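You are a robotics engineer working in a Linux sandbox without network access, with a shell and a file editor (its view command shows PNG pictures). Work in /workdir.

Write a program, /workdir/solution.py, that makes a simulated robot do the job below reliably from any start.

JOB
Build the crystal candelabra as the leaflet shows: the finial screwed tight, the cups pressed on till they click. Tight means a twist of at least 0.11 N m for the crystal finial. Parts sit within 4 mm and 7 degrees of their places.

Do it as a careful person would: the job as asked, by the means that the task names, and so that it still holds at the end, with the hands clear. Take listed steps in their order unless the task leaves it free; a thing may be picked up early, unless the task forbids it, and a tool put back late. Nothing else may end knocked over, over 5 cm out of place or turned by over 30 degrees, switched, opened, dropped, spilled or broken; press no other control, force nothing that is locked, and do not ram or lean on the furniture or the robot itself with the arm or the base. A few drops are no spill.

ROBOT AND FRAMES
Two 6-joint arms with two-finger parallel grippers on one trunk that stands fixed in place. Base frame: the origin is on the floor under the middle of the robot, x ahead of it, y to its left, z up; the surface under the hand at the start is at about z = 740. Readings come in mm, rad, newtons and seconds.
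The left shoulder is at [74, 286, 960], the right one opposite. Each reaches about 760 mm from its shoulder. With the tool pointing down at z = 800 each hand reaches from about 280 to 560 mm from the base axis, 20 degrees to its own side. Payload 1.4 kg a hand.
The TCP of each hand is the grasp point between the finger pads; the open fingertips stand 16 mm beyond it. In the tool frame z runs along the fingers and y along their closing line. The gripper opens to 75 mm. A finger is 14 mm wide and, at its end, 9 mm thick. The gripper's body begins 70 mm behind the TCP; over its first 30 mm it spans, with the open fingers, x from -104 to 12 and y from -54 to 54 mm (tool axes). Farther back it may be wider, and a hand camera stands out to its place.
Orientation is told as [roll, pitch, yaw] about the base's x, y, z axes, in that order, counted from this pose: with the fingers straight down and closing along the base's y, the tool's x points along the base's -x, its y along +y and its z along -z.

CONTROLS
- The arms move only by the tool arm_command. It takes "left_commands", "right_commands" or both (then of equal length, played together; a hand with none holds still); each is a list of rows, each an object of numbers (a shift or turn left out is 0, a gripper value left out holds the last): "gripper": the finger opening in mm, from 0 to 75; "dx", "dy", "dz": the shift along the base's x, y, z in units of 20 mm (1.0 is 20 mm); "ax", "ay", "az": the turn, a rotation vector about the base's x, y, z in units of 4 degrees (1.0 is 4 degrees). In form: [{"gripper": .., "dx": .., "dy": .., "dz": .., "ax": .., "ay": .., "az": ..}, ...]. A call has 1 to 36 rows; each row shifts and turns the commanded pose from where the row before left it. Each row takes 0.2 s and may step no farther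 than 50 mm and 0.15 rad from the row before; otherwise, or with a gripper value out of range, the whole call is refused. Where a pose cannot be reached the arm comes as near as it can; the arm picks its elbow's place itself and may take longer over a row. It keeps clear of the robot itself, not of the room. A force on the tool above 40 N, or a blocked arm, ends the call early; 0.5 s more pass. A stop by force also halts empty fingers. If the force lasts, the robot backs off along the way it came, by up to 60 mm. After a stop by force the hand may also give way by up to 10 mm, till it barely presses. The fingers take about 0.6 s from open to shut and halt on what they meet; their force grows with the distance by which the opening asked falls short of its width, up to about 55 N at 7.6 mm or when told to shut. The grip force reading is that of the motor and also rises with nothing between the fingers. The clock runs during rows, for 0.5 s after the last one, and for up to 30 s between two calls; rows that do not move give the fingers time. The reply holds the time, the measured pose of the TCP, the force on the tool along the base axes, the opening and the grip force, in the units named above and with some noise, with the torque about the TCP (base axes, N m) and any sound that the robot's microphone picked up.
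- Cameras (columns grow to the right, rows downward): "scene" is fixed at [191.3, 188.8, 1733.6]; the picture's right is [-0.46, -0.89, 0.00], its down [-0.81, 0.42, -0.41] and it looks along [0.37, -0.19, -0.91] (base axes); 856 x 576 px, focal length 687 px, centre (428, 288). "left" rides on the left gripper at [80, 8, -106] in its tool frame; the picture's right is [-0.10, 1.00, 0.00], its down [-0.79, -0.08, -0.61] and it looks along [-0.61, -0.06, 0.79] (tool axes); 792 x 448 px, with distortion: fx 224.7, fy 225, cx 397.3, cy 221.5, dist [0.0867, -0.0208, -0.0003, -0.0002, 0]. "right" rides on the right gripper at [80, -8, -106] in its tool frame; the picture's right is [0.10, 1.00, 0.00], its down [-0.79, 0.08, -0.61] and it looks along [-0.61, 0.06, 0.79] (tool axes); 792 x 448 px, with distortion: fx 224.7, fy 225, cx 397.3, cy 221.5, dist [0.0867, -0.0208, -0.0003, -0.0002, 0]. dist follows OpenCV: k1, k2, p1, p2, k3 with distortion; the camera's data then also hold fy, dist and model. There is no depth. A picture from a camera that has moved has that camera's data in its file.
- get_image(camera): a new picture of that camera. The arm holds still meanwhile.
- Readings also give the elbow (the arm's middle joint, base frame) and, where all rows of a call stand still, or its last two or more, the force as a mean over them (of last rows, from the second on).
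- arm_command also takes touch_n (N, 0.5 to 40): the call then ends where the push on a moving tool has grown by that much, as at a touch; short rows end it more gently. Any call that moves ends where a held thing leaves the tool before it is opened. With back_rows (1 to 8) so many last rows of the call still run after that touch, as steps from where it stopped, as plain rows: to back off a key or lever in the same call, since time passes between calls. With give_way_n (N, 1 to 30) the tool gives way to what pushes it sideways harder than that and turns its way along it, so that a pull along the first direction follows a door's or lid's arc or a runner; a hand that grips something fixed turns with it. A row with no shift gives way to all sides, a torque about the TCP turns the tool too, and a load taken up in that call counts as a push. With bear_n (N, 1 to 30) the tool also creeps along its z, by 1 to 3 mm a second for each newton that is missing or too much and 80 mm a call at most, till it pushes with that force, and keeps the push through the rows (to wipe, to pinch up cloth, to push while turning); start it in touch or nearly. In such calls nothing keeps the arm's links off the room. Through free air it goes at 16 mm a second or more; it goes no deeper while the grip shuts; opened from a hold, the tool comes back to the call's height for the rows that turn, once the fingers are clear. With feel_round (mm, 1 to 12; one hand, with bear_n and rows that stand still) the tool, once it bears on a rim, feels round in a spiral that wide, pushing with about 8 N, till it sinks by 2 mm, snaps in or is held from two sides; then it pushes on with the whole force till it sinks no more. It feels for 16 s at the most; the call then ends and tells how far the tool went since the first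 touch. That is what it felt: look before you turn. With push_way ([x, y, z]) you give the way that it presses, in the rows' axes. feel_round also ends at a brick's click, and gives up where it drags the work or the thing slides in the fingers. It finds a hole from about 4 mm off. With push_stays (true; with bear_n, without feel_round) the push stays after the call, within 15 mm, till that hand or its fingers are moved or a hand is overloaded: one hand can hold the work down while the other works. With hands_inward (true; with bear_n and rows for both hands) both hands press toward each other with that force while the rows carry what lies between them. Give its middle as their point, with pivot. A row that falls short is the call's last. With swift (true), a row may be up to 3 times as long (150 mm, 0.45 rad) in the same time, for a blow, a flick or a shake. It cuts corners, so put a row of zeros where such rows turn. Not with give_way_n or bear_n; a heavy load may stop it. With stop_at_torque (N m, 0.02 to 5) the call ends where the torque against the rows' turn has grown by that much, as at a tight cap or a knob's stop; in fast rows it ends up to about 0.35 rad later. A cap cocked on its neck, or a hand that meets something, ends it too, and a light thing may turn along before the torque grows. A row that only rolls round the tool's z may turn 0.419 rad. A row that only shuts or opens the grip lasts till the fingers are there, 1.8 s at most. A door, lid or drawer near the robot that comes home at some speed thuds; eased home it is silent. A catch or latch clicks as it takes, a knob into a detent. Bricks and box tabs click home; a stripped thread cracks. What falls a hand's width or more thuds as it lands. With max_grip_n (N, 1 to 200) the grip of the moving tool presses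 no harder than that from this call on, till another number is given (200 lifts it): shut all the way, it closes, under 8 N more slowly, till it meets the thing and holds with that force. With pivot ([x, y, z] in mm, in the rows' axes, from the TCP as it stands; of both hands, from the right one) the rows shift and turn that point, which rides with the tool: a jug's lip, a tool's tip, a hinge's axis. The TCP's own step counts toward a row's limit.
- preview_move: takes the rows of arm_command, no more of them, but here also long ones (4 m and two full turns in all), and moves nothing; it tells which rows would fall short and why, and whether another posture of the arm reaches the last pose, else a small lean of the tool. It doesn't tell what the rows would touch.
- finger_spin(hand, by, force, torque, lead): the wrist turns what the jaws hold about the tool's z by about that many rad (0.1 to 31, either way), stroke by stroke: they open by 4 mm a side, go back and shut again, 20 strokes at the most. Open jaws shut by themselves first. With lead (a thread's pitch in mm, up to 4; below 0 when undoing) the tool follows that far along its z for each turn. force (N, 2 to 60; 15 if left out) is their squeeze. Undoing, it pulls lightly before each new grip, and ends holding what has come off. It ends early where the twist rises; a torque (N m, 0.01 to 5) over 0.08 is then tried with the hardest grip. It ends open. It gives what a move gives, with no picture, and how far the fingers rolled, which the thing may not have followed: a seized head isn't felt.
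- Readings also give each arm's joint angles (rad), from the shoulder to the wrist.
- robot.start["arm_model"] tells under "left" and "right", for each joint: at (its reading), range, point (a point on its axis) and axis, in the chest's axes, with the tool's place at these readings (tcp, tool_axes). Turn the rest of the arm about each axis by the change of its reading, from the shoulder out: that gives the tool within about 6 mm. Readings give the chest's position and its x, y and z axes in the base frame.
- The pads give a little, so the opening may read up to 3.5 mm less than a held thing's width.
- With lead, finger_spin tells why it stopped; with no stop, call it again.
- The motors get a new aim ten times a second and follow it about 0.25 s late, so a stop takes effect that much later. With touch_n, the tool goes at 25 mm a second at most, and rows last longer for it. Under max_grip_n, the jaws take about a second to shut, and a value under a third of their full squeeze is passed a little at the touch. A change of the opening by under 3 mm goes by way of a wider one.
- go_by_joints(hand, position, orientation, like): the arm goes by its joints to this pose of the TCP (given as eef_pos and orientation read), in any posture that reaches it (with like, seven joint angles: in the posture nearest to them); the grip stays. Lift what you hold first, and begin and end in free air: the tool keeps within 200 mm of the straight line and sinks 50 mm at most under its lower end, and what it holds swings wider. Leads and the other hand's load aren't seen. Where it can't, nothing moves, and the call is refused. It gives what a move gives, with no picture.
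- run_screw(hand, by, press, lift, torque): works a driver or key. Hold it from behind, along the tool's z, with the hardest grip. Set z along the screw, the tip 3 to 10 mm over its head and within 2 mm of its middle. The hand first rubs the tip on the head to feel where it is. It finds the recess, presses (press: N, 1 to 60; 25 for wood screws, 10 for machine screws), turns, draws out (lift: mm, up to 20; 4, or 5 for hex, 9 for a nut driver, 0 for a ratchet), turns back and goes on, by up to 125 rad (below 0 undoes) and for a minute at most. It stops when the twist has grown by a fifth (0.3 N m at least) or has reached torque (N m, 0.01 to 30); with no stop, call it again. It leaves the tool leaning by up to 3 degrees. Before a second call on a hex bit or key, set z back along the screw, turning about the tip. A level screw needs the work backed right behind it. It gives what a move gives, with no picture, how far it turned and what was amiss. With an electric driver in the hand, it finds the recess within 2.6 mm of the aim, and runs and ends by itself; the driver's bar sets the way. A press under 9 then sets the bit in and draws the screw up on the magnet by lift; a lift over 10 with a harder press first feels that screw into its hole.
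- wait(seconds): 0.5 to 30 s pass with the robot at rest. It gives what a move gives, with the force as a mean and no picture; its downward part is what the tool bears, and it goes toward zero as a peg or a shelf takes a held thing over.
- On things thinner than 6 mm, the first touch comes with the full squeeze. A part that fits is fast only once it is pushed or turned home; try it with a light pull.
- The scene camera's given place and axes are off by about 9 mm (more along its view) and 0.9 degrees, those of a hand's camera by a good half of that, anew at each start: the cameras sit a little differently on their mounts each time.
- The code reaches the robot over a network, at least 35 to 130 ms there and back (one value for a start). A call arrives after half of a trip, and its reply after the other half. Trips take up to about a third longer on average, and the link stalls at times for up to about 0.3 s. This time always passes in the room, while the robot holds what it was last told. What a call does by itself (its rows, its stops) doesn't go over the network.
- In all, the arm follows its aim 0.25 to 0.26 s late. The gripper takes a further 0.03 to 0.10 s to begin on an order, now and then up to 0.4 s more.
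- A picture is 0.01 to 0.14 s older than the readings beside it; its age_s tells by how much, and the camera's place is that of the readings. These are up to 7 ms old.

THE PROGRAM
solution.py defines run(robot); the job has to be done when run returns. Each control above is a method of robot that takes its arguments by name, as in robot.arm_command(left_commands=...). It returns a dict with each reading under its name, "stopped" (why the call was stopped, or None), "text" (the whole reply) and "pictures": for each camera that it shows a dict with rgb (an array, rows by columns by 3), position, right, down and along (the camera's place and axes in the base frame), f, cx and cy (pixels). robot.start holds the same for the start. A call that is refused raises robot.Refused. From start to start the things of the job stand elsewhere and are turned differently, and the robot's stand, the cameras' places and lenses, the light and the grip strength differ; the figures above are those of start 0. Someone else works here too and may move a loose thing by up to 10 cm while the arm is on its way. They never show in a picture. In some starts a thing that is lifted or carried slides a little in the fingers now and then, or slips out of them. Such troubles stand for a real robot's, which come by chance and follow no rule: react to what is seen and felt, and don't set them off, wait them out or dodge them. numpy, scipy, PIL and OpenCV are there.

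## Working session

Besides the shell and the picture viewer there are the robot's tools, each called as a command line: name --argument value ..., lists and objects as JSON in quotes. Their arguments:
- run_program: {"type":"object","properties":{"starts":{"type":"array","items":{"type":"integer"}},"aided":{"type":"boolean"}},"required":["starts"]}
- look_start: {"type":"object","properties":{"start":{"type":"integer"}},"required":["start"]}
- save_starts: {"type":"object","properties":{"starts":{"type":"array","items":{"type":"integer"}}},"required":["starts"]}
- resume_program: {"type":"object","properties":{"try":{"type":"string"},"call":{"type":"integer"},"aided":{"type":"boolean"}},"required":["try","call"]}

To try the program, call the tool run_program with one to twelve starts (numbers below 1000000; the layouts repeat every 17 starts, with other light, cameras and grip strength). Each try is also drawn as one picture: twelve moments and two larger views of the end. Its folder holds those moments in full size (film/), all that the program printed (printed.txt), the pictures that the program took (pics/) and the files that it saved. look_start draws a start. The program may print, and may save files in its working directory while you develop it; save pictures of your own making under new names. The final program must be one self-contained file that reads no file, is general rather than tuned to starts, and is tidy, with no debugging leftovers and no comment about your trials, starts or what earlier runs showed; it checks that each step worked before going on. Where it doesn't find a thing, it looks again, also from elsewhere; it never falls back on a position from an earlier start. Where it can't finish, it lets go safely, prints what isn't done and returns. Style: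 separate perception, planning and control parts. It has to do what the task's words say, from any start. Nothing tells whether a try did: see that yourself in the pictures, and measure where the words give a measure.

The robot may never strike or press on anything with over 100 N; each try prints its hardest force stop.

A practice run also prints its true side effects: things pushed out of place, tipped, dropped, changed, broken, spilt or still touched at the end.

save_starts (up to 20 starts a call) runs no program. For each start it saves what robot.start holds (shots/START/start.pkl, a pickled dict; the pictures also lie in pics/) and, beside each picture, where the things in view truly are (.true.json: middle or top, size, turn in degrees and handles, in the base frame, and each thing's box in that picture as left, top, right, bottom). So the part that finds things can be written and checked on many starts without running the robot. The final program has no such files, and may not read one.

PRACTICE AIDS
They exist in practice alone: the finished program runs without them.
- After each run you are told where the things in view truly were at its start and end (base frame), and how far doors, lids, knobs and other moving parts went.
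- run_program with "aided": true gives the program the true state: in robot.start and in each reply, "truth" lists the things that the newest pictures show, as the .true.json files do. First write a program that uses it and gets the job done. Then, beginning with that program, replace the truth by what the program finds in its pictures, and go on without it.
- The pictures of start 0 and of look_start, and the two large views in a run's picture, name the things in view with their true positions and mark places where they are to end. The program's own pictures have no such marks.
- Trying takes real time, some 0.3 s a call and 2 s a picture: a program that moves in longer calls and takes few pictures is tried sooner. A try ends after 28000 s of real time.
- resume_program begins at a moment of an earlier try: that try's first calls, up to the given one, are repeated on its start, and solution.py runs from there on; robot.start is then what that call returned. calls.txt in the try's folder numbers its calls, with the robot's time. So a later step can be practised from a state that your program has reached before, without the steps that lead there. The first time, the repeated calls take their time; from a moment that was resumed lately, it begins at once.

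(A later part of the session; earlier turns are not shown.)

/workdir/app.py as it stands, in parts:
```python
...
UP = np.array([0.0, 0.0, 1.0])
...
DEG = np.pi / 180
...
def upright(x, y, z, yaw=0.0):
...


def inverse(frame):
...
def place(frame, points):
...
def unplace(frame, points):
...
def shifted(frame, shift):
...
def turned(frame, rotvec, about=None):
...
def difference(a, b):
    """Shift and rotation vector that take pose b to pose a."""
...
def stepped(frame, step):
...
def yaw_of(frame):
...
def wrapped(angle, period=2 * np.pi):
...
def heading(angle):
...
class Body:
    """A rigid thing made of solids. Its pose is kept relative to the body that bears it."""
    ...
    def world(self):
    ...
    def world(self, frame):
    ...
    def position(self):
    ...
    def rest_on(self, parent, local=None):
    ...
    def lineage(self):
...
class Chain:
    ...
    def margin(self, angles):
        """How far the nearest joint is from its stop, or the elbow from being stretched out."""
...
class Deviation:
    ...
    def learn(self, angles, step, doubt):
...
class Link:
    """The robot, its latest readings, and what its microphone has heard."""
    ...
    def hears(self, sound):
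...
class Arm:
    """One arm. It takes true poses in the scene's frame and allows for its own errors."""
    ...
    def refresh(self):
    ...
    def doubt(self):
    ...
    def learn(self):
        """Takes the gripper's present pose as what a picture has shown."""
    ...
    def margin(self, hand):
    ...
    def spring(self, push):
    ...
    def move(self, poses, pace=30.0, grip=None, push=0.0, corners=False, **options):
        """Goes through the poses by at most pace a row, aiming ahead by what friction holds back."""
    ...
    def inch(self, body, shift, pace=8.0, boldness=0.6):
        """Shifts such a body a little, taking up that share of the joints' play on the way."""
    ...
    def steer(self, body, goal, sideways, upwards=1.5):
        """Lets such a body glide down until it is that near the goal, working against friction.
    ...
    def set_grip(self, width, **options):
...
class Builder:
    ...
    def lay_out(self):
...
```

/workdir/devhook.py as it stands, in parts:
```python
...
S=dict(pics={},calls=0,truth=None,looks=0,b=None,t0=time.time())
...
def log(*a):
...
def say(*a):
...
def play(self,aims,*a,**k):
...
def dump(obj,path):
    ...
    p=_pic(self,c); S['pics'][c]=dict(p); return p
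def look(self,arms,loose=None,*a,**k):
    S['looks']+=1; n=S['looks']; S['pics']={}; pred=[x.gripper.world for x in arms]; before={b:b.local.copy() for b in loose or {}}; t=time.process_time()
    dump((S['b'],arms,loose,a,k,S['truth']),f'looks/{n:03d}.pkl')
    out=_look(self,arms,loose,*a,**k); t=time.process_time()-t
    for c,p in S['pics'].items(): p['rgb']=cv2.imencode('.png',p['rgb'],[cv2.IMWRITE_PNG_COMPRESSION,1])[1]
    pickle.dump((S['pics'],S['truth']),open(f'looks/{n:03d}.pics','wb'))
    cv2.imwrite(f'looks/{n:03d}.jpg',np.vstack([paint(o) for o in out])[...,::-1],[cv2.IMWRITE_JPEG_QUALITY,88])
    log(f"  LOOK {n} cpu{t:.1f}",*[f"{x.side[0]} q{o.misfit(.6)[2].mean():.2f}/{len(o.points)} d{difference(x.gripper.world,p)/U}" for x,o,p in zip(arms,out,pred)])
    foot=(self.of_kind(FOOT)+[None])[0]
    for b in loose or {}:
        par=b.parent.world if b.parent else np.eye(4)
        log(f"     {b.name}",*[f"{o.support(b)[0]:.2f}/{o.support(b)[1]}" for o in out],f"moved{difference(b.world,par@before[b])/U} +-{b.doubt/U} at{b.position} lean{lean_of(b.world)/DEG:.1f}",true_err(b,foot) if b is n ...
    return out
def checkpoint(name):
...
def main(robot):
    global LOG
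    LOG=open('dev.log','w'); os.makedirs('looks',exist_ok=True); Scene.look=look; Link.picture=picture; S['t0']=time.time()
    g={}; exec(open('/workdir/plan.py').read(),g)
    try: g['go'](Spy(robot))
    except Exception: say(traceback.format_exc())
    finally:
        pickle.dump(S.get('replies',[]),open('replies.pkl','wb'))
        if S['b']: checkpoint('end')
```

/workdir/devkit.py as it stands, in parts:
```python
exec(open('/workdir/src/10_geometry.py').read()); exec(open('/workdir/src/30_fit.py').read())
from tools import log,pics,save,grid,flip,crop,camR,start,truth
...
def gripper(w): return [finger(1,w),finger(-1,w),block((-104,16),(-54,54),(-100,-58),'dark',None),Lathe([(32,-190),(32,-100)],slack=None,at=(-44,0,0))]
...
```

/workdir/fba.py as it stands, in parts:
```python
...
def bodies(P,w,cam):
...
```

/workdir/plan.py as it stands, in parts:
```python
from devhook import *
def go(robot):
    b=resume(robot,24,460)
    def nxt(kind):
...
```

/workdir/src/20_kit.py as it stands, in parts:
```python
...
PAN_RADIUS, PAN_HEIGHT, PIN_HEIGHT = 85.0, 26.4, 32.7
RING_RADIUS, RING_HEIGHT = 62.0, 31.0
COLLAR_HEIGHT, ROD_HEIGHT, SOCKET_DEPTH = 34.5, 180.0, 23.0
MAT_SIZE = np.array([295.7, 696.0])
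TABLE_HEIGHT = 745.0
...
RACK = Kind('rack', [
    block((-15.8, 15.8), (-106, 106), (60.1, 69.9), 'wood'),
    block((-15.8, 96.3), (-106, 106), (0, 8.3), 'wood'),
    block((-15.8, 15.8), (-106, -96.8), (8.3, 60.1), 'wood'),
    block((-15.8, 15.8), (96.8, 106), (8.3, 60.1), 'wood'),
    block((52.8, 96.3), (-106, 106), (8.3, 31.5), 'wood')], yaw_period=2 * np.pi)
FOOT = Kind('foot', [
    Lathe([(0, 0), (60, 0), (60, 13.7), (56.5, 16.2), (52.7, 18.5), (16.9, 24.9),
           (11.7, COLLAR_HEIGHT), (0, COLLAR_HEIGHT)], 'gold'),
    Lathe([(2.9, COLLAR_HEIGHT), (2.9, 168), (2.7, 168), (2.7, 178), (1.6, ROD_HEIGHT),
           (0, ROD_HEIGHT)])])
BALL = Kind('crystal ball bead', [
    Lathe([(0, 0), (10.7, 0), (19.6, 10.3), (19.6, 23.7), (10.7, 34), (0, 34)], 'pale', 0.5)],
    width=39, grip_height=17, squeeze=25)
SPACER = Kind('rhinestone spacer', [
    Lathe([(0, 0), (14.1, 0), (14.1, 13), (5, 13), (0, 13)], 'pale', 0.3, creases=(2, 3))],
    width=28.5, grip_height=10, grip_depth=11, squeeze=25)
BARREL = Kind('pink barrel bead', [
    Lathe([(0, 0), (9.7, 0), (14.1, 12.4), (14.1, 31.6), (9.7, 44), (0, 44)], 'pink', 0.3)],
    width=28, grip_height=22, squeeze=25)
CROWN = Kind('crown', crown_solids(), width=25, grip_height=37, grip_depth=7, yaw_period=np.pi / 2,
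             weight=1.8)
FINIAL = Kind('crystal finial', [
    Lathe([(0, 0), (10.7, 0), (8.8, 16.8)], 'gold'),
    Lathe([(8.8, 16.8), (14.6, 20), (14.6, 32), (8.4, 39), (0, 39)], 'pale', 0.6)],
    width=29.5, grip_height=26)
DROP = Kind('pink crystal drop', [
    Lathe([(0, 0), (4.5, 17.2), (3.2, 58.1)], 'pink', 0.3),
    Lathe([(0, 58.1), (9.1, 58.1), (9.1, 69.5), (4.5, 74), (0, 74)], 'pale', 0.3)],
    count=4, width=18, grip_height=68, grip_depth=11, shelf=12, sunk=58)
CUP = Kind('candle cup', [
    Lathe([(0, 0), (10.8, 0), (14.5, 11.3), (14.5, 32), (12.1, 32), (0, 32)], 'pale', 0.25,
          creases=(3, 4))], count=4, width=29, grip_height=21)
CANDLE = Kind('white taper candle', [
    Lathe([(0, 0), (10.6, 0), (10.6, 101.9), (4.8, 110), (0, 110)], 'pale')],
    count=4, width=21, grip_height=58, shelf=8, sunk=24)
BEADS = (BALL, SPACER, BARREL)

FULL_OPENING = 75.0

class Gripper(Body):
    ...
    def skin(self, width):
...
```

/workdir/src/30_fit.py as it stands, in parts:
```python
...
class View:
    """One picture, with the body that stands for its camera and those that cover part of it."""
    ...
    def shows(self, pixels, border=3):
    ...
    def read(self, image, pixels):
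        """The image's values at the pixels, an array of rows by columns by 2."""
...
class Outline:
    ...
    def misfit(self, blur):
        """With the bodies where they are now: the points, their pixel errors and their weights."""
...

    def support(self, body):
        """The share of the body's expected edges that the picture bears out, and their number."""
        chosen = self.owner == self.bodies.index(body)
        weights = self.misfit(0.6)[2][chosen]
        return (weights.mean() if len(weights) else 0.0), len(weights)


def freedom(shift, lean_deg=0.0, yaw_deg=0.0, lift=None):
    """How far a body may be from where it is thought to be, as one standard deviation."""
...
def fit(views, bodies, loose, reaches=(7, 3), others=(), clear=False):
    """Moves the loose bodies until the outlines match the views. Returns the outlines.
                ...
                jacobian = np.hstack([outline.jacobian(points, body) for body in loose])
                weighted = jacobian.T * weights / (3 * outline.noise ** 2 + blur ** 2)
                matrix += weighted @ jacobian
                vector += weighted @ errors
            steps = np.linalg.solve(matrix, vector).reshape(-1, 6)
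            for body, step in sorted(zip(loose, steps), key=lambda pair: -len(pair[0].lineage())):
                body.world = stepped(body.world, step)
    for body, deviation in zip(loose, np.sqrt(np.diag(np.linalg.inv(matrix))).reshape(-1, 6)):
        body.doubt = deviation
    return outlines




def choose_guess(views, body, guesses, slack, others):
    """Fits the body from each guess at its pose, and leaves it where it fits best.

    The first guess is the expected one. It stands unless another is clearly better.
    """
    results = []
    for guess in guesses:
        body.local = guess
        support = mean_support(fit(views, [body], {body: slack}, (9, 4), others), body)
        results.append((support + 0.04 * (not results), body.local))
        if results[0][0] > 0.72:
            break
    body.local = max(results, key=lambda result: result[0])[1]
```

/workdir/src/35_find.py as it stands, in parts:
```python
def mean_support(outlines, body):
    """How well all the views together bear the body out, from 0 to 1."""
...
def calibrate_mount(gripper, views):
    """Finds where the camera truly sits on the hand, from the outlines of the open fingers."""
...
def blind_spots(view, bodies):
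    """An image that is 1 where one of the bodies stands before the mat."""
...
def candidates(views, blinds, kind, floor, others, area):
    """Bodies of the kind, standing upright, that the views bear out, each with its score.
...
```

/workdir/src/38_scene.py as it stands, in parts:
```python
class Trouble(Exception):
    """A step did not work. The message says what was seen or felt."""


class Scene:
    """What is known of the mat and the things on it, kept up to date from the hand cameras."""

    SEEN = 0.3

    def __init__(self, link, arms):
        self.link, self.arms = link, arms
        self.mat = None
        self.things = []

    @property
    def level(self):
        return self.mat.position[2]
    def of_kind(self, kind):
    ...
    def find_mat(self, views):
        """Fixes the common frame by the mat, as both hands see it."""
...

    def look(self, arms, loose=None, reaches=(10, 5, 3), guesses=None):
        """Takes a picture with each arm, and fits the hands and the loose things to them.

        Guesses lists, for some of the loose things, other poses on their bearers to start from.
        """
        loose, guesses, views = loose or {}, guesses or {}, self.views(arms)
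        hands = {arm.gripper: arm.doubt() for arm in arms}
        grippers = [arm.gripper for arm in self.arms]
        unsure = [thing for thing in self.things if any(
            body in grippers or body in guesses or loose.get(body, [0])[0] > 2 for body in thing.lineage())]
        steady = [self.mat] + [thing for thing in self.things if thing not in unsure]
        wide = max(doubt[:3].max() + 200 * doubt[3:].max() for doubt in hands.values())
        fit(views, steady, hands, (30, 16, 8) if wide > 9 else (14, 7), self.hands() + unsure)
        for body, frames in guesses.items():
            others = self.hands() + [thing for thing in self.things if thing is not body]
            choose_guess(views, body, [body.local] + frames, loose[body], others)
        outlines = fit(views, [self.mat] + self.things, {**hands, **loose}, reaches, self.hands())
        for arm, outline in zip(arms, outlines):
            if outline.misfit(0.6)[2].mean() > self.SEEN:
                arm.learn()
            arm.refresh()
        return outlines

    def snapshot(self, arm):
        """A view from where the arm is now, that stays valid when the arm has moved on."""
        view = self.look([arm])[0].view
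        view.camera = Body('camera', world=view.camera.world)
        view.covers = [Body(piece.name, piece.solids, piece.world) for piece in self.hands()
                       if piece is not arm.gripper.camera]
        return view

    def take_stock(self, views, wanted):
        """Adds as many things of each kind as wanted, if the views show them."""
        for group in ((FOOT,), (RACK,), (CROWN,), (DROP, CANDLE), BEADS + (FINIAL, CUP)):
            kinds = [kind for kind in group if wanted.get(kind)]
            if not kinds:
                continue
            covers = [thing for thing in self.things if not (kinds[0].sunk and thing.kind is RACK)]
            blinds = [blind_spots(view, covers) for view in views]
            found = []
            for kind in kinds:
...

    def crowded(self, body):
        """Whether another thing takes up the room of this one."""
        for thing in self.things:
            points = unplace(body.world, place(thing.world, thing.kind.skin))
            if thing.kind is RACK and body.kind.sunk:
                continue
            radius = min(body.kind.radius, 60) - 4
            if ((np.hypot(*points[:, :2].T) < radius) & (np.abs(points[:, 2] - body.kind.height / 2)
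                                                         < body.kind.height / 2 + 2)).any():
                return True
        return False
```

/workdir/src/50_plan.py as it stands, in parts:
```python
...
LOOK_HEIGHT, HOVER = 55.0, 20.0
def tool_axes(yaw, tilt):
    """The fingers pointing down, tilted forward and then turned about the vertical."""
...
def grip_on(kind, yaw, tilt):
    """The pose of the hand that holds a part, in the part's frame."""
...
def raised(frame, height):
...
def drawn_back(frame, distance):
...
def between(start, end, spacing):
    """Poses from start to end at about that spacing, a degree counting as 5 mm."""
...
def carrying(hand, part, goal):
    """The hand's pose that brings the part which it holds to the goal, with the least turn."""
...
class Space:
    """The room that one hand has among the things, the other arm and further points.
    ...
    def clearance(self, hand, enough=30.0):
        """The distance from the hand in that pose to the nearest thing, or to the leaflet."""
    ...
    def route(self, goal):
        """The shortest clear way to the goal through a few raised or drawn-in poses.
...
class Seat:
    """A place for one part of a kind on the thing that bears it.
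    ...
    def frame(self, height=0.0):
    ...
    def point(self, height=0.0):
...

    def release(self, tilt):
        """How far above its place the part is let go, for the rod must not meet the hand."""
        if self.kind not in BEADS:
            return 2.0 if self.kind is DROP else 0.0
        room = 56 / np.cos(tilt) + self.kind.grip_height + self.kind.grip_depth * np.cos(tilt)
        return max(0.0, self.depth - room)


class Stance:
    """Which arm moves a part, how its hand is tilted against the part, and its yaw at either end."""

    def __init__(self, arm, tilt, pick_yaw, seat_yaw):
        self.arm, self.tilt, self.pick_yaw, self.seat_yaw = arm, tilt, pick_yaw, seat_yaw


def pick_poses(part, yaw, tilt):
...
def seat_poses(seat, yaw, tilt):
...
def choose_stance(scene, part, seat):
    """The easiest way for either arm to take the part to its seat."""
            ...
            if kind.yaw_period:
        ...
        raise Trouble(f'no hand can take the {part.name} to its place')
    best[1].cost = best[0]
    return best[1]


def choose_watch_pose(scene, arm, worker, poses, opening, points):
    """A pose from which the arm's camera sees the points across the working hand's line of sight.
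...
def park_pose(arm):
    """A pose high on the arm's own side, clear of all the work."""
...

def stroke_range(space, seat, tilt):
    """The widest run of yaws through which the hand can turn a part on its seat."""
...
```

View /workdir/tmp/a.png

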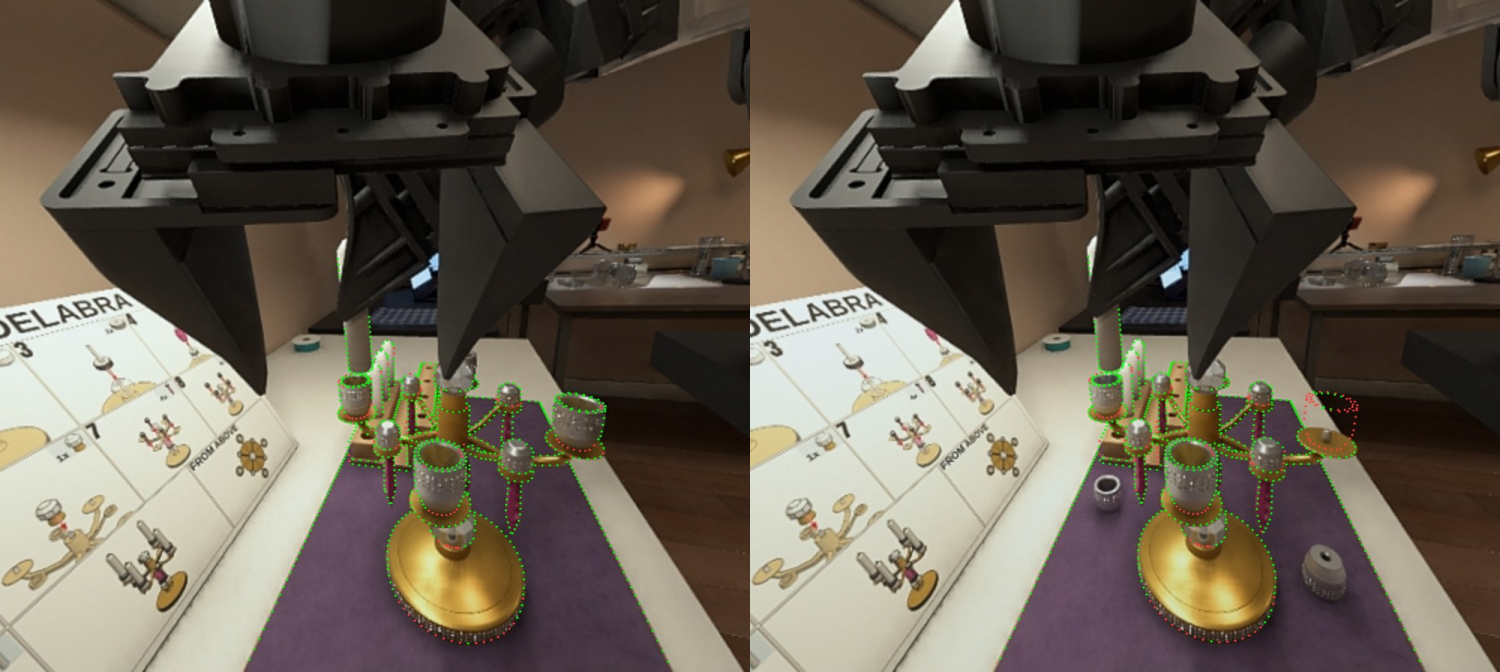

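```bash
cd /workdir
python3 - <<'E'
p='src/20_kit.py'; s=open(p).read()
s=s.replace("34.5, 180.0, 23.0","34.5, 180.0, 20.0")
s=s.replace("BEADS = (BALL, SPACER, BARREL)\n","BEADS = (BALL, SPACER, BARREL)\nLEAFLET_ORDER = BEADS + (CROWN, FINIAL, DROP, CUP, CANDLE)\n")
open(p,'w').write(s)

p='src/30_fit.py'; s=open(p).read()
s=s.replace('''def choose_guess(''','''def verdict(outlines, body):
    """1 if the views show the body, -1 if they show that it is not there, 0 if they can't tell."""
    shares, counts = np.array([outline.support(body) for outline in outlines]).T
    if counts.sum() < 16:
        return 0
    usual = np.array([outline.quality() for outline in outlines])
    ratio = shares @ counts / (usual @ counts)
    return 1 if ratio > 0.72 else -1 if ratio < 0.58 else 0


def choose_guess(''')
s=s.replace('''    def support(self, body):
        """The share of the body's expected edges that the picture bears out, and their number."""
        chosen = self.owner == self.bodies.index(body)
        weights = self.misfit(0.6)[2][chosen]
        return (weights.mean() if len(weights) else 0.0), len(weights)
''','''    def settle(self):
        """Notes how well the picture bears out each point, with the bodies where they are now."""
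        self.weights = self.misfit(0.6)[2]

    def quality(self):
        return self.weights.sum() / (len(self.weights) + 1)

    def support(self, body):
        """The share of the body's expected edges that the picture bears out, and their number."""
        weights = self.weights[self.owner == self.bodies.index(body)]
        return (weights.mean() if len(weights) else 0.0), len(weights)
''')
s=s.replace('''        body.doubt = deviation
    return outlines''','''        body.doubt = deviation
    for outline in outlines:
        outline.settle()
    return outlines''')
open(p,'w').write(s)

p='src/38_scene.py'; s=open(p).read()
old=s[s.index("    def look(self"):s.index("    def crowded")]
new='''    def look(self, arms, loose=None, reaches=(10, 5, 3), guesses=None):
        """Takes a picture with each arm, and fits the hands and the loose things to them.

        Guesses lists, for some of the loose things, other poses on their bearers to start from.
        """
        loose, guesses, views = loose or {}, guesses or {}, self.views(arms)
        hands = {arm.gripper: arm.doubt() for arm in arms}
        grippers = [arm.gripper for arm in self.arms]
        unsure = [thing for thing in self.things if any(
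            body in grippers or body in guesses or loose.get(body, [0])[0] > 2 for body in thing.lineage())]
        steady = [self.mat] + [thing for thing in self.things if thing not in unsure]
        wide = max(doubt[:3].max() + 200 * doubt[3:].max() for doubt in hands.values())
        fit(views, steady, hands, (30, 16, 8) if wide > 9 else (14, 7), self.hands() + unsure)
        for _ in range(2):
            for body, frames in guesses.items():
                others = self.hands() + [thing for thing in self.things if thing is not body]
                choose_guess(views, body, [body.local] + frames, loose[body], others)
            outlines = fit(views, [self.mat] + self.things, {**hands, **loose}, reaches, self.hands())
            gone = [thing for thing in self.things if thing.parent is None and verdict(outlines, thing) < 0]
            if not [thing for thing in gone if self.follow(views, thing)]:
                break
        for arm, outline in zip(arms, outlines):
            if outline.quality() > self.SEEN:
                arm.learn()
            arm.refresh()
        return outlines

    def follow(self, views, thing):
        """Looks round its old place for a thing that seems to have been moved. Tells if it was found."""
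        others = [other for other in self.things if thing not in other.lineage()]
        blinds = [blind_spots(view, others + self.hands()) for view in views]
        floor = pose((*thing.position[:2], self.level), self.mat.world[:3, :3])
        found = candidates(views, blinds, thing.kind, floor, others + self.hands(), (125, 125))
        for score, body in sorted(found, key=lambda result: -result[0]):
            if score > self.SURELY_SEEN and not crowded(body, others):
                thing.world = body.world
                return True
        return False

    def snapshot(self, arm):
        """A view from where the arm is now, that stays valid when the arm has moved on."""
        view = self.look([arm])[0].view
        view.camera = Body('camera', world=view.camera.world)
        view.covers = [Body(piece.name, piece.solids, piece.world) for piece in self.hands()
                       if piece is not arm.gripper.camera]
        return view

    def missing(self):
        """How many things of each kind have not been found."""
        lacking = {kind: kind.count - len(self.of_kind(kind)) for kind in (FOOT, RACK) + LEAFLET_ORDER}
        return {kind: count for kind, count in lacking.items() if count}

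    def take_stock(self, views):
        """Adds the missing things that the views show standing on the mat or in the rack."""
        for group in ((FOOT,), (RACK,), (CROWN,), (DROP, CANDLE), BEADS + (FINIAL, CUP)):
            kinds = [kind for kind in group if kind in self.missing()]
            if not kinds:
                continue
            covers = [thing for thing in self.things if not (kinds[0].sunk and thing.kind is RACK)]
            blinds = [blind_spots(view, covers) for view in views]
            found = []
            for kind in kinds:
                for rack in self.of_kind(RACK) if kind.sunk else [None]:
                    floor = rack.world @ pose((40, 0, 0)) if rack else self.mat.world
                    found += [(*result, rack) for result in candidates(
                        views, blinds, kind, floor, self.things, (55, 105) if rack else MAT_SIZE / 2 + 40)]
            for score, body, rack in sorted(found, key=lambda result: -result[0]):
                if score > self.SEEN and body.kind in self.missing() and not crowded(body, self.things):
                    self.things.append(body)
                    if rack:
                        body.rest_on(rack)

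    def forget(self, body):
        self.things = [thing for thing in self.things if body not in thing.lineage()]
'''
s=s[:s.index("    def look(self")]+new
s=s.replace("    SEEN = 0.3\n","    SEEN, SURELY_SEEN = 0.3, 0.45\n")
s=s.replace('''class Trouble(Exception):''','''def crowded(body, things):
    """Whether one of the things takes up the room of this one."""
    for thing in things:
        if thing.kind is RACK and body.kind.sunk:
            continue
        points = unplace(body.world, place(thing.world, thing.kind.skin))
        within = np.hypot(*points[:, :2].T) < min(body.kind.radius, 60) - 4
        if (within & (np.abs(points[:, 2] - body.kind.height / 2) < body.kind.height / 2 + 2)).any():
            return True
    return False


class Trouble(Exception):''')
open(p,'w').write(s)

p='src/50_plan.py'; s=open(p).read()
s=s.replace('''class Stance:''','''def lay_out(foot, crown):
    """All the seats that the leaflet shows."""
    seats, height = [], COLLAR_HEIGHT
    for kind in BEADS + (CROWN, FINIAL):
        tilts = {CROWN: (35, 40, 30), FINIAL: (40, 35, 45)}.get(kind, (45, 40, 35, 30))
        seats.append(Seat(kind, foot, upright(0, 0, height, 2 * DEG), ROD_HEIGHT - height, tilts))
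        height += kind.height
    for quarter in range(4):
        pan = heading(quarter * np.pi / 2) * PAN_RADIUS + UP * PAN_HEIGHT
        ring = heading((quarter + 0.5) * np.pi / 2) * RING_RADIUS + UP * RING_HEIGHT
        seats += [Seat(DROP, crown, pose(ring - UP * DROP.sunk), DROP.sunk, (35, 40, 30, 45, 25)),
                  Seat(CUP, crown, pose(pan), PIN_HEIGHT - PAN_HEIGHT, (30, 35, 25, 40, 45)),
                  Seat(CANDLE, crown, pose(pan + UP * (CUP.height - SOCKET_DEPTH)), SOCKET_DEPTH,
                       (50, 55, 45, 60, 40))]
    return seats


def next_seat(seats):
    """The empty seat to fill next: in the leaflet's order, and from the far side to the near."""
    empty = [seat for seat in seats if seat.part is None]
    return min(empty, default=None, key=lambda seat: (LEAFLET_ORDER.index(seat.kind),
                                                      -np.linalg.norm(seat.point()[:2])))


class Stance:''')
s=s.replace('''    best[1].cost = best[0]
''','')
s=s.replace('''def stroke_range(''','''def lookouts(scene, arm, tour):
    """Free poses from which the hand's camera looks over its side of the mat, a set for each tour."""
    sign, space = np.sign(arm.shoulder[1]), Space(scene, arm, 20, other_arm=False)
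    spots = (((-110, 230, 215, 0), (-130, 110, 215, -10)),
             ((-40, 300, 190, -35), (-150, 40, 190, -25), (0, 170, 230, -45)),
             ((-170, 300, 200, 15), (-60, 200, 170, 30), (-170, 150, 160, -40)))[tour % 3]
    poses = []
    for ahead, across, height, yaw in spots:
        hands = [scene.mat.world @ pose((ahead - back, sign * across, height), tool_axes(sign * yaw * DEG, 18 * DEG))
                 for back in (0, 40, 80)]
        poses += [hand for hand in hands if space.clearance(hand) > 25 and arm.margin(hand) > 0.03][:1]
    return poses


def stroke_range(''')
open(p,'w').write(s)
E
cat > src/70_job.py <<'E'
class Wrench:
    """A hand that turns the finial clockwise on its seat, in strokes from one yaw to another."""

    OPENING = FINIAL.width + 14

    def __init__(self, arm, seat, tilt, low, high):
        self.arm, self.seat, self.tilt, self.low, self.high = arm, seat, tilt, low, high
        self.height = 5.5

    @property
    def yaw(self):
        held = inverse(self.seat.frame()) @ self.arm.gripper.world @ pose(rotation=tool_axes(0, self.tilt).T)
        middle = (self.low + self.high) / 2
        return middle + wrapped(yaw_of(held) - middle)

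    def pose(self, yaw):
        return self.seat.frame(self.height) @ grip_on(FINIAL, yaw, self.tilt)

    def _sweep(self, end, **options):
        yaws = np.linspace(self.yaw, end, int(abs(end - self.yaw) / 0.135) + 2)[1:]
        self.arm.move([self.pose(yaw) for yaw in yaws], 43, **options)

    def regrip(self, squeeze):
        self.arm.set_grip(self.OPENING)
        self._sweep(self.high)
        self.arm.set_grip(0, max_grip_n=squeeze)
        if abs(self.arm.width - FINIAL.width) > 5:
            raise Trouble(f'the fingers closed to {self.arm.width} mm on the finial')

    def run_down(self):
        """Makes one stroke. Returns whether the finial began to resist."""
        if self.yaw - self.low < 20 * DEG or self.arm.width > FINIAL.width + 5:
            self.regrip(25)
        self.height = max(1.0, self.height - THREAD_PITCH * (self.yaw - self.low) / (2 * np.pi))
        options = {'stop_at_torque': 0.13} if self.height < 1.1 else {'push': 2.0 * (self.height > 5)}
        try:
            self._sweep(self.low, **options)
        except Resistance:
            return True
        return False

    def turn(self, angle, squeeze):
        if self.yaw - angle < self.low:
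            self.regrip(squeeze)
        aim = self.arm.aim
        axis = self.seat.point() + aim[:3, 3] - self.arm.gripper.position
        self.arm.play(between(aim, turned(aim, -UP * angle, axis), 20))


# ========================================================================== the job


class Builder:
    """Takes the leaflet's steps one by one, checks each, and tries again what did not work."""

    TRIES = 7

    def __init__(self, robot):
        self.link = Link(robot)
        self.arms = [Arm(self.link, side) for side in ('left', 'right')]
        self.scene = Scene(self.link, self.arms)
        self.seats, self.foot, self.crown = [], None, None
        self.stance, self.wrench, self.tight = None, None, False

    def other(self, arm):
        return self.arms[arm is self.arms[0]]

    def held_by(self, arm):
        return next((thing for thing in self.scene.things if thing.parent is arm.gripper), None)

    def build(self):
        self.prepare()
        while seat := next_seat(self.seats):
            self.persist(self.fill, seat)
            if seat.kind is FINIAL:
                self.persist(self.tighten, seat)

    def persist(self, step, seat):
        for tries_left in reversed(range(self.TRIES)):
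            try:
                return step(seat)
            except Trouble as trouble:
                if not tries_left:
                    raise
                print(f'Trying again: {trouble}.')
                self.recover(seat)

    # ------------------------------------------------------------------ getting about

    def travel(self, arm, goal, grip=None, ask_way=True):
        """Moves the hand through free air, once the other one has made way if need be."""
        if grip is None and np.abs(difference(goal, arm.gripper.world) / freedom(9, 2, 2)).max() < 1:
            return
        try:
            way = Space(self.scene, arm, None if grip is None else max(grip, arm.width)).route(goal)
        except Trouble:
            if not ask_way:
                raise
            self.travel(self.other(arm), park_pose(self.other(arm)), ask_way=False)
            return self.travel(arm, goal, grip, False)
        part = self.held_by(arm)
        arm.move(way, 26 if part else 40, grip, -part.kind.weight if part else 0, corners=True)

    def prepare(self):
        """Calibrates the cameras, and finds the mat and the kit."""
        scene, pictures = self.scene, self.link.readings['pictures']
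        views = [View(pictures[arm.side], arm.gripper.camera) for arm in self.arms]
        for arm, view in zip(self.arms, views):
            if calibrate_mount(arm.gripper, [view]) < 0.5:
                raise Trouble(f'the {arm.side} fingers are not made out')
        if not scene.find_mat(views):
            raise Trouble('the mat is not found')
        self.search()
        self.foot, self.crown = scene.of_kind(FOOT)[0], scene.of_kind(CROWN)[0]
        self.seats = lay_out(self.foot, self.crown)

    def search(self):
        """Looks over the mat from one place after another, until nothing is missing."""
        for tour in range(3):
            views = []
            for arm in self.arms:
                for hand in lookouts(self.scene, arm, tour):
                    self.travel(arm, hand, None if self.held_by(arm) else 20)
                    views.append(self.scene.snapshot(arm))
            self.scene.take_stock(views)
            if not self.scene.missing():
                return
        raise Trouble('not found: ' + ', '.join(kind.name for kind in self.scene.missing()))

    def observe(self, part, slip, arms=None):
        """Looks how the part lies in the hand or on its seat, and how the candelabra stands."""
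        loose = {self.foot: freedom(1, 0.25, lift=0),
                 part: freedom(slip, 0.3 * slip, slip if part.kind.yaw_period else 0)}
        if self.foot in self.crown.lineage() and part is not self.crown:
            loose[self.crown] = freedom(0.4, 0.4, 2)
        guesses = {part: slips_of(part)} if isinstance(part.parent, Gripper) else None
        outlines = self.scene.look(arms or self.arms, loose, guesses=guesses)
        if verdict(outlines, self.foot) < 0:
            raise Trouble('the foot is not where it was')
        return verdict(outlines, part)

    # ------------------------------------------------------------------ one part

    def fill(self, seat):
        if seat.part:
            return
        part = self.fetch(seat)
        arm = self.stance.arm
        self.align(arm, part, seat)
        if seat.kind is CUP:
            self.press(arm, part, seat)
        else:
            self.enter(arm, part, seat)
        if seat.kind is FINIAL:
            return self.assign(part, seat)
        if seat.kind is not CUP:
            self.slide(arm, part, seat)
        self.let_go(arm, part, seat)

    def fetch(self, seat):
        """Takes a part for the seat, unless a hand holds one, and carries it over the seat."""
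        part = self.stance and self.held_by(self.stance.arm)
        if not part:
            taken = [seat.part for seat in self.seats]
            part = min((thing for thing in self.scene.of_kind(seat.kind) if thing not in taken),
                       key=lambda thing: np.linalg.norm(thing.position[:2]))
            self.stance = choose_stance(self.scene, part, seat)
            self.travel(self.stance.arm, pick_poses(part, self.stance.pick_yaw, self.stance.tilt)[0],
                        part.kind.width + 20)
        stance, arm = self.stance, self.stance.arm
        poses = seat_poses(seat, stance.seat_yaw, stance.tilt)
        points = np.array([seat.point(seat.depth + height) + 8 * heading(angle)
                           for height in np.linspace(-10, 25, 8) for angle in range(6)])
        self.watch(arm, [poses[0], *poses[-2:], arm.gripper.world], part.kind.width + 12, points)
        if not self.held_by(arm):
            self.pick(arm, part)
        self.travel(arm, carrying(poses[0], part, seat.frame(seat.depth + HOVER)))
        return part

    def watch(self, worker, poses, opening, points):
        """Sends the other hand to where its camera sees the points."""
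        watcher = self.other(worker)
        hand = choose_watch_pose(self.scene, watcher, worker, poses, opening, points)
        self.travel(watcher, hand, FULL_OPENING if watcher.width < 70 else None)

    def pick(self, arm, part):
        kind, stance, expected = part.kind, self.stance, part.position
        self.travel(arm, pick_poses(part, stance.pick_yaw, stance.tilt)[0])
        outlines = self.scene.look([arm], {part: freedom(4, 0, 3 if kind.yaw_period else 0, lift=0)}, (16, 8, 3))
        if verdict(outlines, part) < 1:
            self.scene.forget(part)
            raise Trouble(f'the {part.name} is not seen where it was')
        if np.linalg.norm(part.position - expected) > 12:
            raise Trouble(f'the {part.name} has been moved')
        grip = pick_poses(part, stance.pick_yaw, stance.tilt)[-1]
        arm.move([raised(grip, 35), raised(grip, 6)], 14)
        arm.steer(arm.gripper, grip[:3, 3], 1.8, 1.8)
        arm.set_grip(0, max_grip_n=kind.squeeze)
        if abs(arm.width - kind.width) > 5:
            raise Trouble(f'the fingers closed to {arm.width} mm on the {part.name}')
        part.rest_on(arm.gripper)
        part.local[1, 3] = 0
        arm.move([raised(arm.gripper.world, kind.sunk + 25)], 10, push=-kind.weight)
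        if self.observe(part, 2.5) < 0:
            raise Trouble(f'the {part.name} is not seen in the hand')

    def align(self, arm, part, seat):
        """Brings the part that the hand holds to just over where it enters its seat."""
        if self.observe(part, 2.5) < 1:
            raise Trouble(f'the {part.name} is not seen in the hand')
        arm.move([carrying(arm.gripper.world, part, seat.frame(seat.depth + 13))], 8, push=-part.kind.weight)
        arm.steer(part, seat.point(seat.depth + 7), 2, 2.5)
        if self.observe(part, 1) < 1:
            raise Trouble(f'the {part.name} is not seen in the hand')

    def enter(self, arm, part, seat):
        """Lowers the part into the mouth of its seat. On the rim, it feels round with a light touch."""
        arm.steer(part, seat.point(seat.depth + 3), 0.6, 2.2)
        offsets = [np.zeros(3)] * 8 + [(1.4 + 0.08 * k) * heading(0.55 * k) for k in range(20)]
        for k, offset in enumerate(offsets):
            sideways = (seat.point(seat.depth) + offset - part.position) * (1, 1, 0)
            arm.inch(part, sideways - 3 * UP * (k < 6), boldness=0.5)
            if seat.height_of(part) < seat.depth - 3.5:
                return
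        raise Trouble(f'the {part.name} does not enter')

    def slide(self, arm, part, seat):
        """Lowers the part that has entered its seat as far as the hand can go along."""
        low, height = seat.release(self.stance.tilt), seat.height_of(part)
        for goal in np.linspace(height, low, int(np.ceil((height - low) / 32)) + 1)[1:]:
            arm.move([carrying(arm.gripper.world, part, seat.frame(goal))], 7, push=-part.kind.weight)
            if seat.height_of(part) > goal + 9:
                break

    def press(self, arm, part, seat):
        """Presses a cup on its pin, harder and harder until it has clicked."""
        self.link.heard = []
        self.enter(arm, part, seat)
        rest = arm.aim
        for push in (3, 6, 9, 12):
            arm.play(between(arm.aim, stepped(rest, arm.spring(push)), 8))
            clicked = self.link.hears('snap') or self.link.hears('click')
            if clicked and push > 5:
                break
        arm.play(between(arm.aim, rest, 14))
        if not clicked:
            raise Trouble('the cup does not click')

    def assign(self, part, seat):
        part.rest_on(seat.bearer, seat.local @ upright(0, 0, 0, yaw_of(inverse(seat.frame()) @ part.world)))
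        seat.part = part

    def let_go(self, arm, part, seat):
        arm.set_grip(part.kind.width + 12)
        self.assign(part, seat)
        arm.move([drawn_back(arm.gripper.world, 45)], 16)
        if self.observe(part, 1.5) < 1:
            seat.part = None
            self.scene.forget(part)
            raise Trouble(f'the {part.name} is not seen in its place')

    # ------------------------------------------------------------------ the finial

    def tighten(self, seat):
        """Turns the finial down stroke by stroke, until the whole candelabra turns along.

        The felt holds the foot with about twice the twist that the finial needs.
        """
        arm, tilt = self.stance.arm, self.stance.tilt
        space = Space(self.scene, arm, Wrench.OPENING, [seat.part], other_arm=False)
        wrench = Wrench(arm, seat, tilt, *stroke_range(space, seat, tilt))
        poses = [wrench.pose(yaw) for yaw in np.linspace(wrench.low, wrench.high, 5)]
        self.watch(arm, poses, Wrench.OPENING, place(self.crown.world, CROWN.skin[::40]))
        for _ in range(45):
            if wrench.run_down() and self.cinch(wrench):
                self.let_go(arm, seat.part, seat)
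                self.tight = True
                return
        raise Trouble('the finial does not get tight')

    def crown_twist(self, watcher, widely):
        """Looks how far the crown is turned against the mat."""
        guesses = [self.crown.local @ upright(0, 0, 0, yaw * DEG) for yaw in range(-10, -90, -10)]
        loose = {self.foot: freedom(1.5, 0.25, lift=0), self.crown: freedom(0.3, 0.3, 4)}
        self.scene.look([watcher], loose, guesses={self.crown: guesses} if widely else None)
        return yaw_of(self.crown.local)

    def cinch(self, wrench):
        """Turns on gently until the crown has gone along and its arms lie along the mat."""
        watcher = self.other(wrench.arm)
        first = self.crown_twist(watcher, True)
        wrench.regrip(40)
        step, spent = 12 * DEG, 0.0
        while spent < 75 * DEG:
            wrench.turn(step, 40)
            twist = self.crown_twist(watcher, step > 8 * DEG)
            if abs(wrapped(twist - first, np.pi / 2)) < 2.5 * DEG:
                step, spent = 3.5 * DEG, spent + step
            elif abs(wrapped(twist, np.pi / 2)) < 5 * DEG:
                return True
            else:
                step, spent = min(twist % (np.pi / 2), 40 * DEG), spent + 5 * DEG
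        return False

    # ------------------------------------------------------------------ when a step has failed

    def recover(self, seat):
        """Gets the working hand clear, and finds whatever has gone astray."""
        arm = self.stance and self.stance.arm
        part = arm and self.held_by(arm)
        if part and abs(arm.width - part.kind.width) < 6 and 'left the tool' not in self.link.readings['text']:
            near = np.linalg.norm(unplace(seat.frame(), part.position)[:2]) < 15
            rise = seat.depth + HOVER - seat.height_of(part) if near else 0
            if rise > 0:
                arm.move([raised(arm.gripper.world, rise)], 8, push=-part.kind.weight)
        elif arm:
            if part:
                self.scene.forget(part)
            arm.set_grip(max(arm.width, seat.kind.width + 12))
            if Space(self.scene, arm).clearance(arm.gripper.world) < 15 or arm.gripper.position[2] < self.scene.level + 50:
                arm.move([drawn_back(arm.gripper.world, 45)], 16)
        if self.scene.missing():
            self.search()


def run(robot):
    builder = Builder(robot)
    try:
        builder.build()
    except Trouble as trouble:
        print(f'Giving up: {trouble}.')
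    for arm in builder.arms:
        builder.travel(arm, park_pose(arm))
E
python3 - <<'E'
p='/workdir/src/50_plan.py'; s=open(p).read()
s=s.replace('''    def release(self, tilt):''','''    def height_of(self, part):
        return unplace(self.frame(), part.position)[2]

    def release(self, tilt):''')
open(p,'w').write(s)
p='/workdir/src/20_kit.py'; s=open(p).read()
s=s.replace("MAT_SIZE = np","THREAD_PITCH = 1.0\nMAT_SIZE = np")
open(p,'w').write(s)
p='/workdir/src/35_find.py'; s=open(p).read()
s+='''


def slips_of(part):
    """Poses in the hand that a part may have after sliding down or swinging between the pads."""
    hand = part.parent.world
    return [inverse(hand) @ shifted(turned(part.world, hand[:3, 1] * swung * DEG, hand[:3, 3]), -UP * slid)
            for slid, swung in ((4, 0), (8, 0), (12, 0), (17, 0), (23, 0), (0, 8), (0, -8), (0, 18), (0, -18),
                                (8, 8), (8, -8))]
'''
open(p,'w').write(s)
p='/workdir/devhook.py'; s=open(p).read()
s=s.replace('''    for b in loose or {}:
        par=''','''    low=[f"{t.name.split()[-1]}@{t.position[0]:.0f},{t.position[1]:.0f}:{mean_support(out,t):.2f}/{sum(o.support(t)[1] for o in out)}" for t in self.things if verdict(out,t)<1 and sum(o.support(t)[1] for o in out)>=16]
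    if low: log('     LOW',*low)
    for b in loose or {}:
        par=''')
s+='''
def wrap(cls,name,pre=None,post=None):
    f=getattr(cls,name)
    def g(self,*a,**k):
        if pre: pre(self,*a,**k)
        r=f(self,*a,**k)
        if post: post(self,r,*a,**k)
        return r
    setattr(cls,name,g)
def _init(self,r,*a): S['b']=self
wrap(Builder,'__init__',post=_init)
def _fill(self,r,seat):
    dump(self,f"state_{S['calls']}_{seat.kind.name.split()[-1]}.pkl"); st=self.stance
    say(seat.kind.name.split()[-1],st.arm.side[0],f"tilt{st.tilt/DEG:.0f} c{S['calls']} t{self.link.readings['t']:.0f} r{time.time()-S['t0']:.0f} in{S.get('in')}")
wrap(Builder,'fill',post=_fill); wrap(Builder,'tighten',post=_fill)
wrap(Builder,'prepare',post=lambda self,r:checkpoint('stock'))
def _e0(self,arm,part,seat): S['in']=S['calls']; log('## enter')
def _e1(self,r,arm,part,seat): S['in']=S['calls']-S['in']; log('## entered',part.position-seat.point(seat.depth))
wrap(Builder,'enter',_e0,_e1)
wrap(Builder,'recover',pre=lambda self,seat:checkpoint('trouble'))
wrap(Builder,'pick',pre=lambda self,arm,part:log('## pick',part.name,part.position,np.degrees([self.stance.tilt,self.stance.pick_yaw,self.stance.seat_yaw])))
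wrap(Builder,'crown_twist',post=lambda self,r,*a:log('## twist',r/DEG))
wrap(Scene,'follow',pre=lambda self,v,t:S.update(was=t.position.copy()),post=lambda self,r,v,t:(say if r and np.linalg.norm(S['was']-t.position)>8 else log)('follow',t.name,S['was'],r,t.position))
'''
open(p,'w').write(s)
open('/workdir/plan.py','w').write('''from devhook import *
def go(robot): app.run(robot)
''')
E
python3 build.py dev; python3 -c "import devhook"
```

```text
(no output)
```

run_program --starts '[1]' --aided true

```text
start 1: the program ran to its end; ended at 709 s after 379 calls; force stops 0; side effects: none; picture: runs/026_start1/film.png
truly, at the start (base frame, mm): candelabra foot middle [495.0, -5.0, 838.0], turned -90.0 degrees; crystal ball bead middle [390.0, 295.0, 765.0], turned -90.0 degrees; rhinestone spacer middle [390.0, 220.0, 754.0], turned -90.0 degrees; pink barrel bead middle [390.0, 150.0, 770.0], turned -90.0 degrees; candelabra crown middle [540.0, 230.0, 770.0], turned -45.0 degrees; pink crystal drop middle [535.0, -150.0, 797.0], turned -90.0 degrees; white taper candle middle [610.0, -150.0, 811.0], turned -90.0 degrees; pink crystal drop middle [535.0, -205.0, 797.0], turned -90.0 degrees; white taper candle middle [610.0, -205.0, 811.0], turned -90.0 degrees; pink crystal drop middle [535.0, -260.0, 797.0], turned -90.0 degrees; white taper candle middle [610.0, -260.0, 811.0], turned -90.0 degrees; pink crystal drop middle [535.0, -315.0, 797.0], turned -90.0 degrees; white taper candle middle [610.0, -315.0, 811.0], turned -90.0 degrees; crystal finial middle [383.0, -230.0, 767.0], turned 180.0 degrees; candle cup middle [455.0, -150.0, 764.0], turned 180.0 degrees; candle cup middle [455.0, -205.0, 764.0], turned 180.0 degrees
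truly, at the end (base frame, mm): candelabra foot middle [497.0, -2.0, 838.0], turned -92.0 degrees; crystal ball bead middle [496.0, -2.0, 799.0], turned -114.0 degrees; rhinestone spacer middle [496.0, -2.0, 822.0], turned -114.0 degrees; pink barrel bead middle [497.0, -2.0, 851.0], turned -110.0 degrees; candelabra crown middle [497.0, -1.0, 894.0], turned -91.0 degrees; pink crystal drop middle [541.0, 43.0, 883.0], turned -130.0 degrees; white taper candle middle [610.0, -150.0, 811.0], turned -90.0 degrees; pink crystal drop middle [539.0, -45.0, 883.0], turned -45.0 degrees; white taper candle middle [610.0, -205.0, 811.0], turned -90.0 degrees; pink crystal drop middle [455.0, 43.0, 883.0], turned -64.0 degrees; white taper candle middle [610.0, -260.0, 811.0], turned -90.0 degrees; pink crystal drop middle [451.0, -42.0, 883.0], turned -41.0 degrees; white taper candle middle [610.0, -315.0, 811.0], turned -90.0 degrees; crystal finial middle [497.0, -2.0, 936.0], turned 159.0 degrees; candle cup middle [440.0, -81.0, 764.0], turned 178.0 degrees; candle cup middle [455.0, -205.0, 764.0], turned 180.0 degrees
checkpoint stock call 8 t 9.6 real 31
bead l tilt45 c37 t72 r96 in6
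spacer l tilt45 c67 t116 r147 in7
bead l tilt45 c96 t157 r198 in5
crown l tilt35 c127 t198 r245 in9
finial r tilt40 c148 t232 r282 in6
finial r tilt40 c240 t477 r733 in6
drop r tilt40 c266 t516 r786 in4
drop r tilt35 c298 t564 r848 in11
drop r tilt35 c329 t611 r909 in7
drop r tilt35 c360 t656 r970 in8
Trying again: the candle cup is not seen where it was.
checkpoint trouble call 363 t 664.8 real 981
Trying again: no hand can take the candle cup to its place.
checkpoint trouble call 372 t 679.2 real 1005
Trying again: no hand can take the candle cup to its place.
checkpoint trouble call 373 t 688.1 real 1011
Trying again: no hand can take the candle cup to its place.
checkpoint trouble call 374 t 691.4 real 1015
Trying again: no hand can take the candle cup to its place.
checkpoint trouble call 375 t 694.8 real 1020
Trying again: no hand can take the candle cup to its place.
checkpoint trouble call 376 t 698.3 real 1024
Giving up: no hand can take the candle cup to its place.
checkpoint end call 379 t 708.5 real 1032
```

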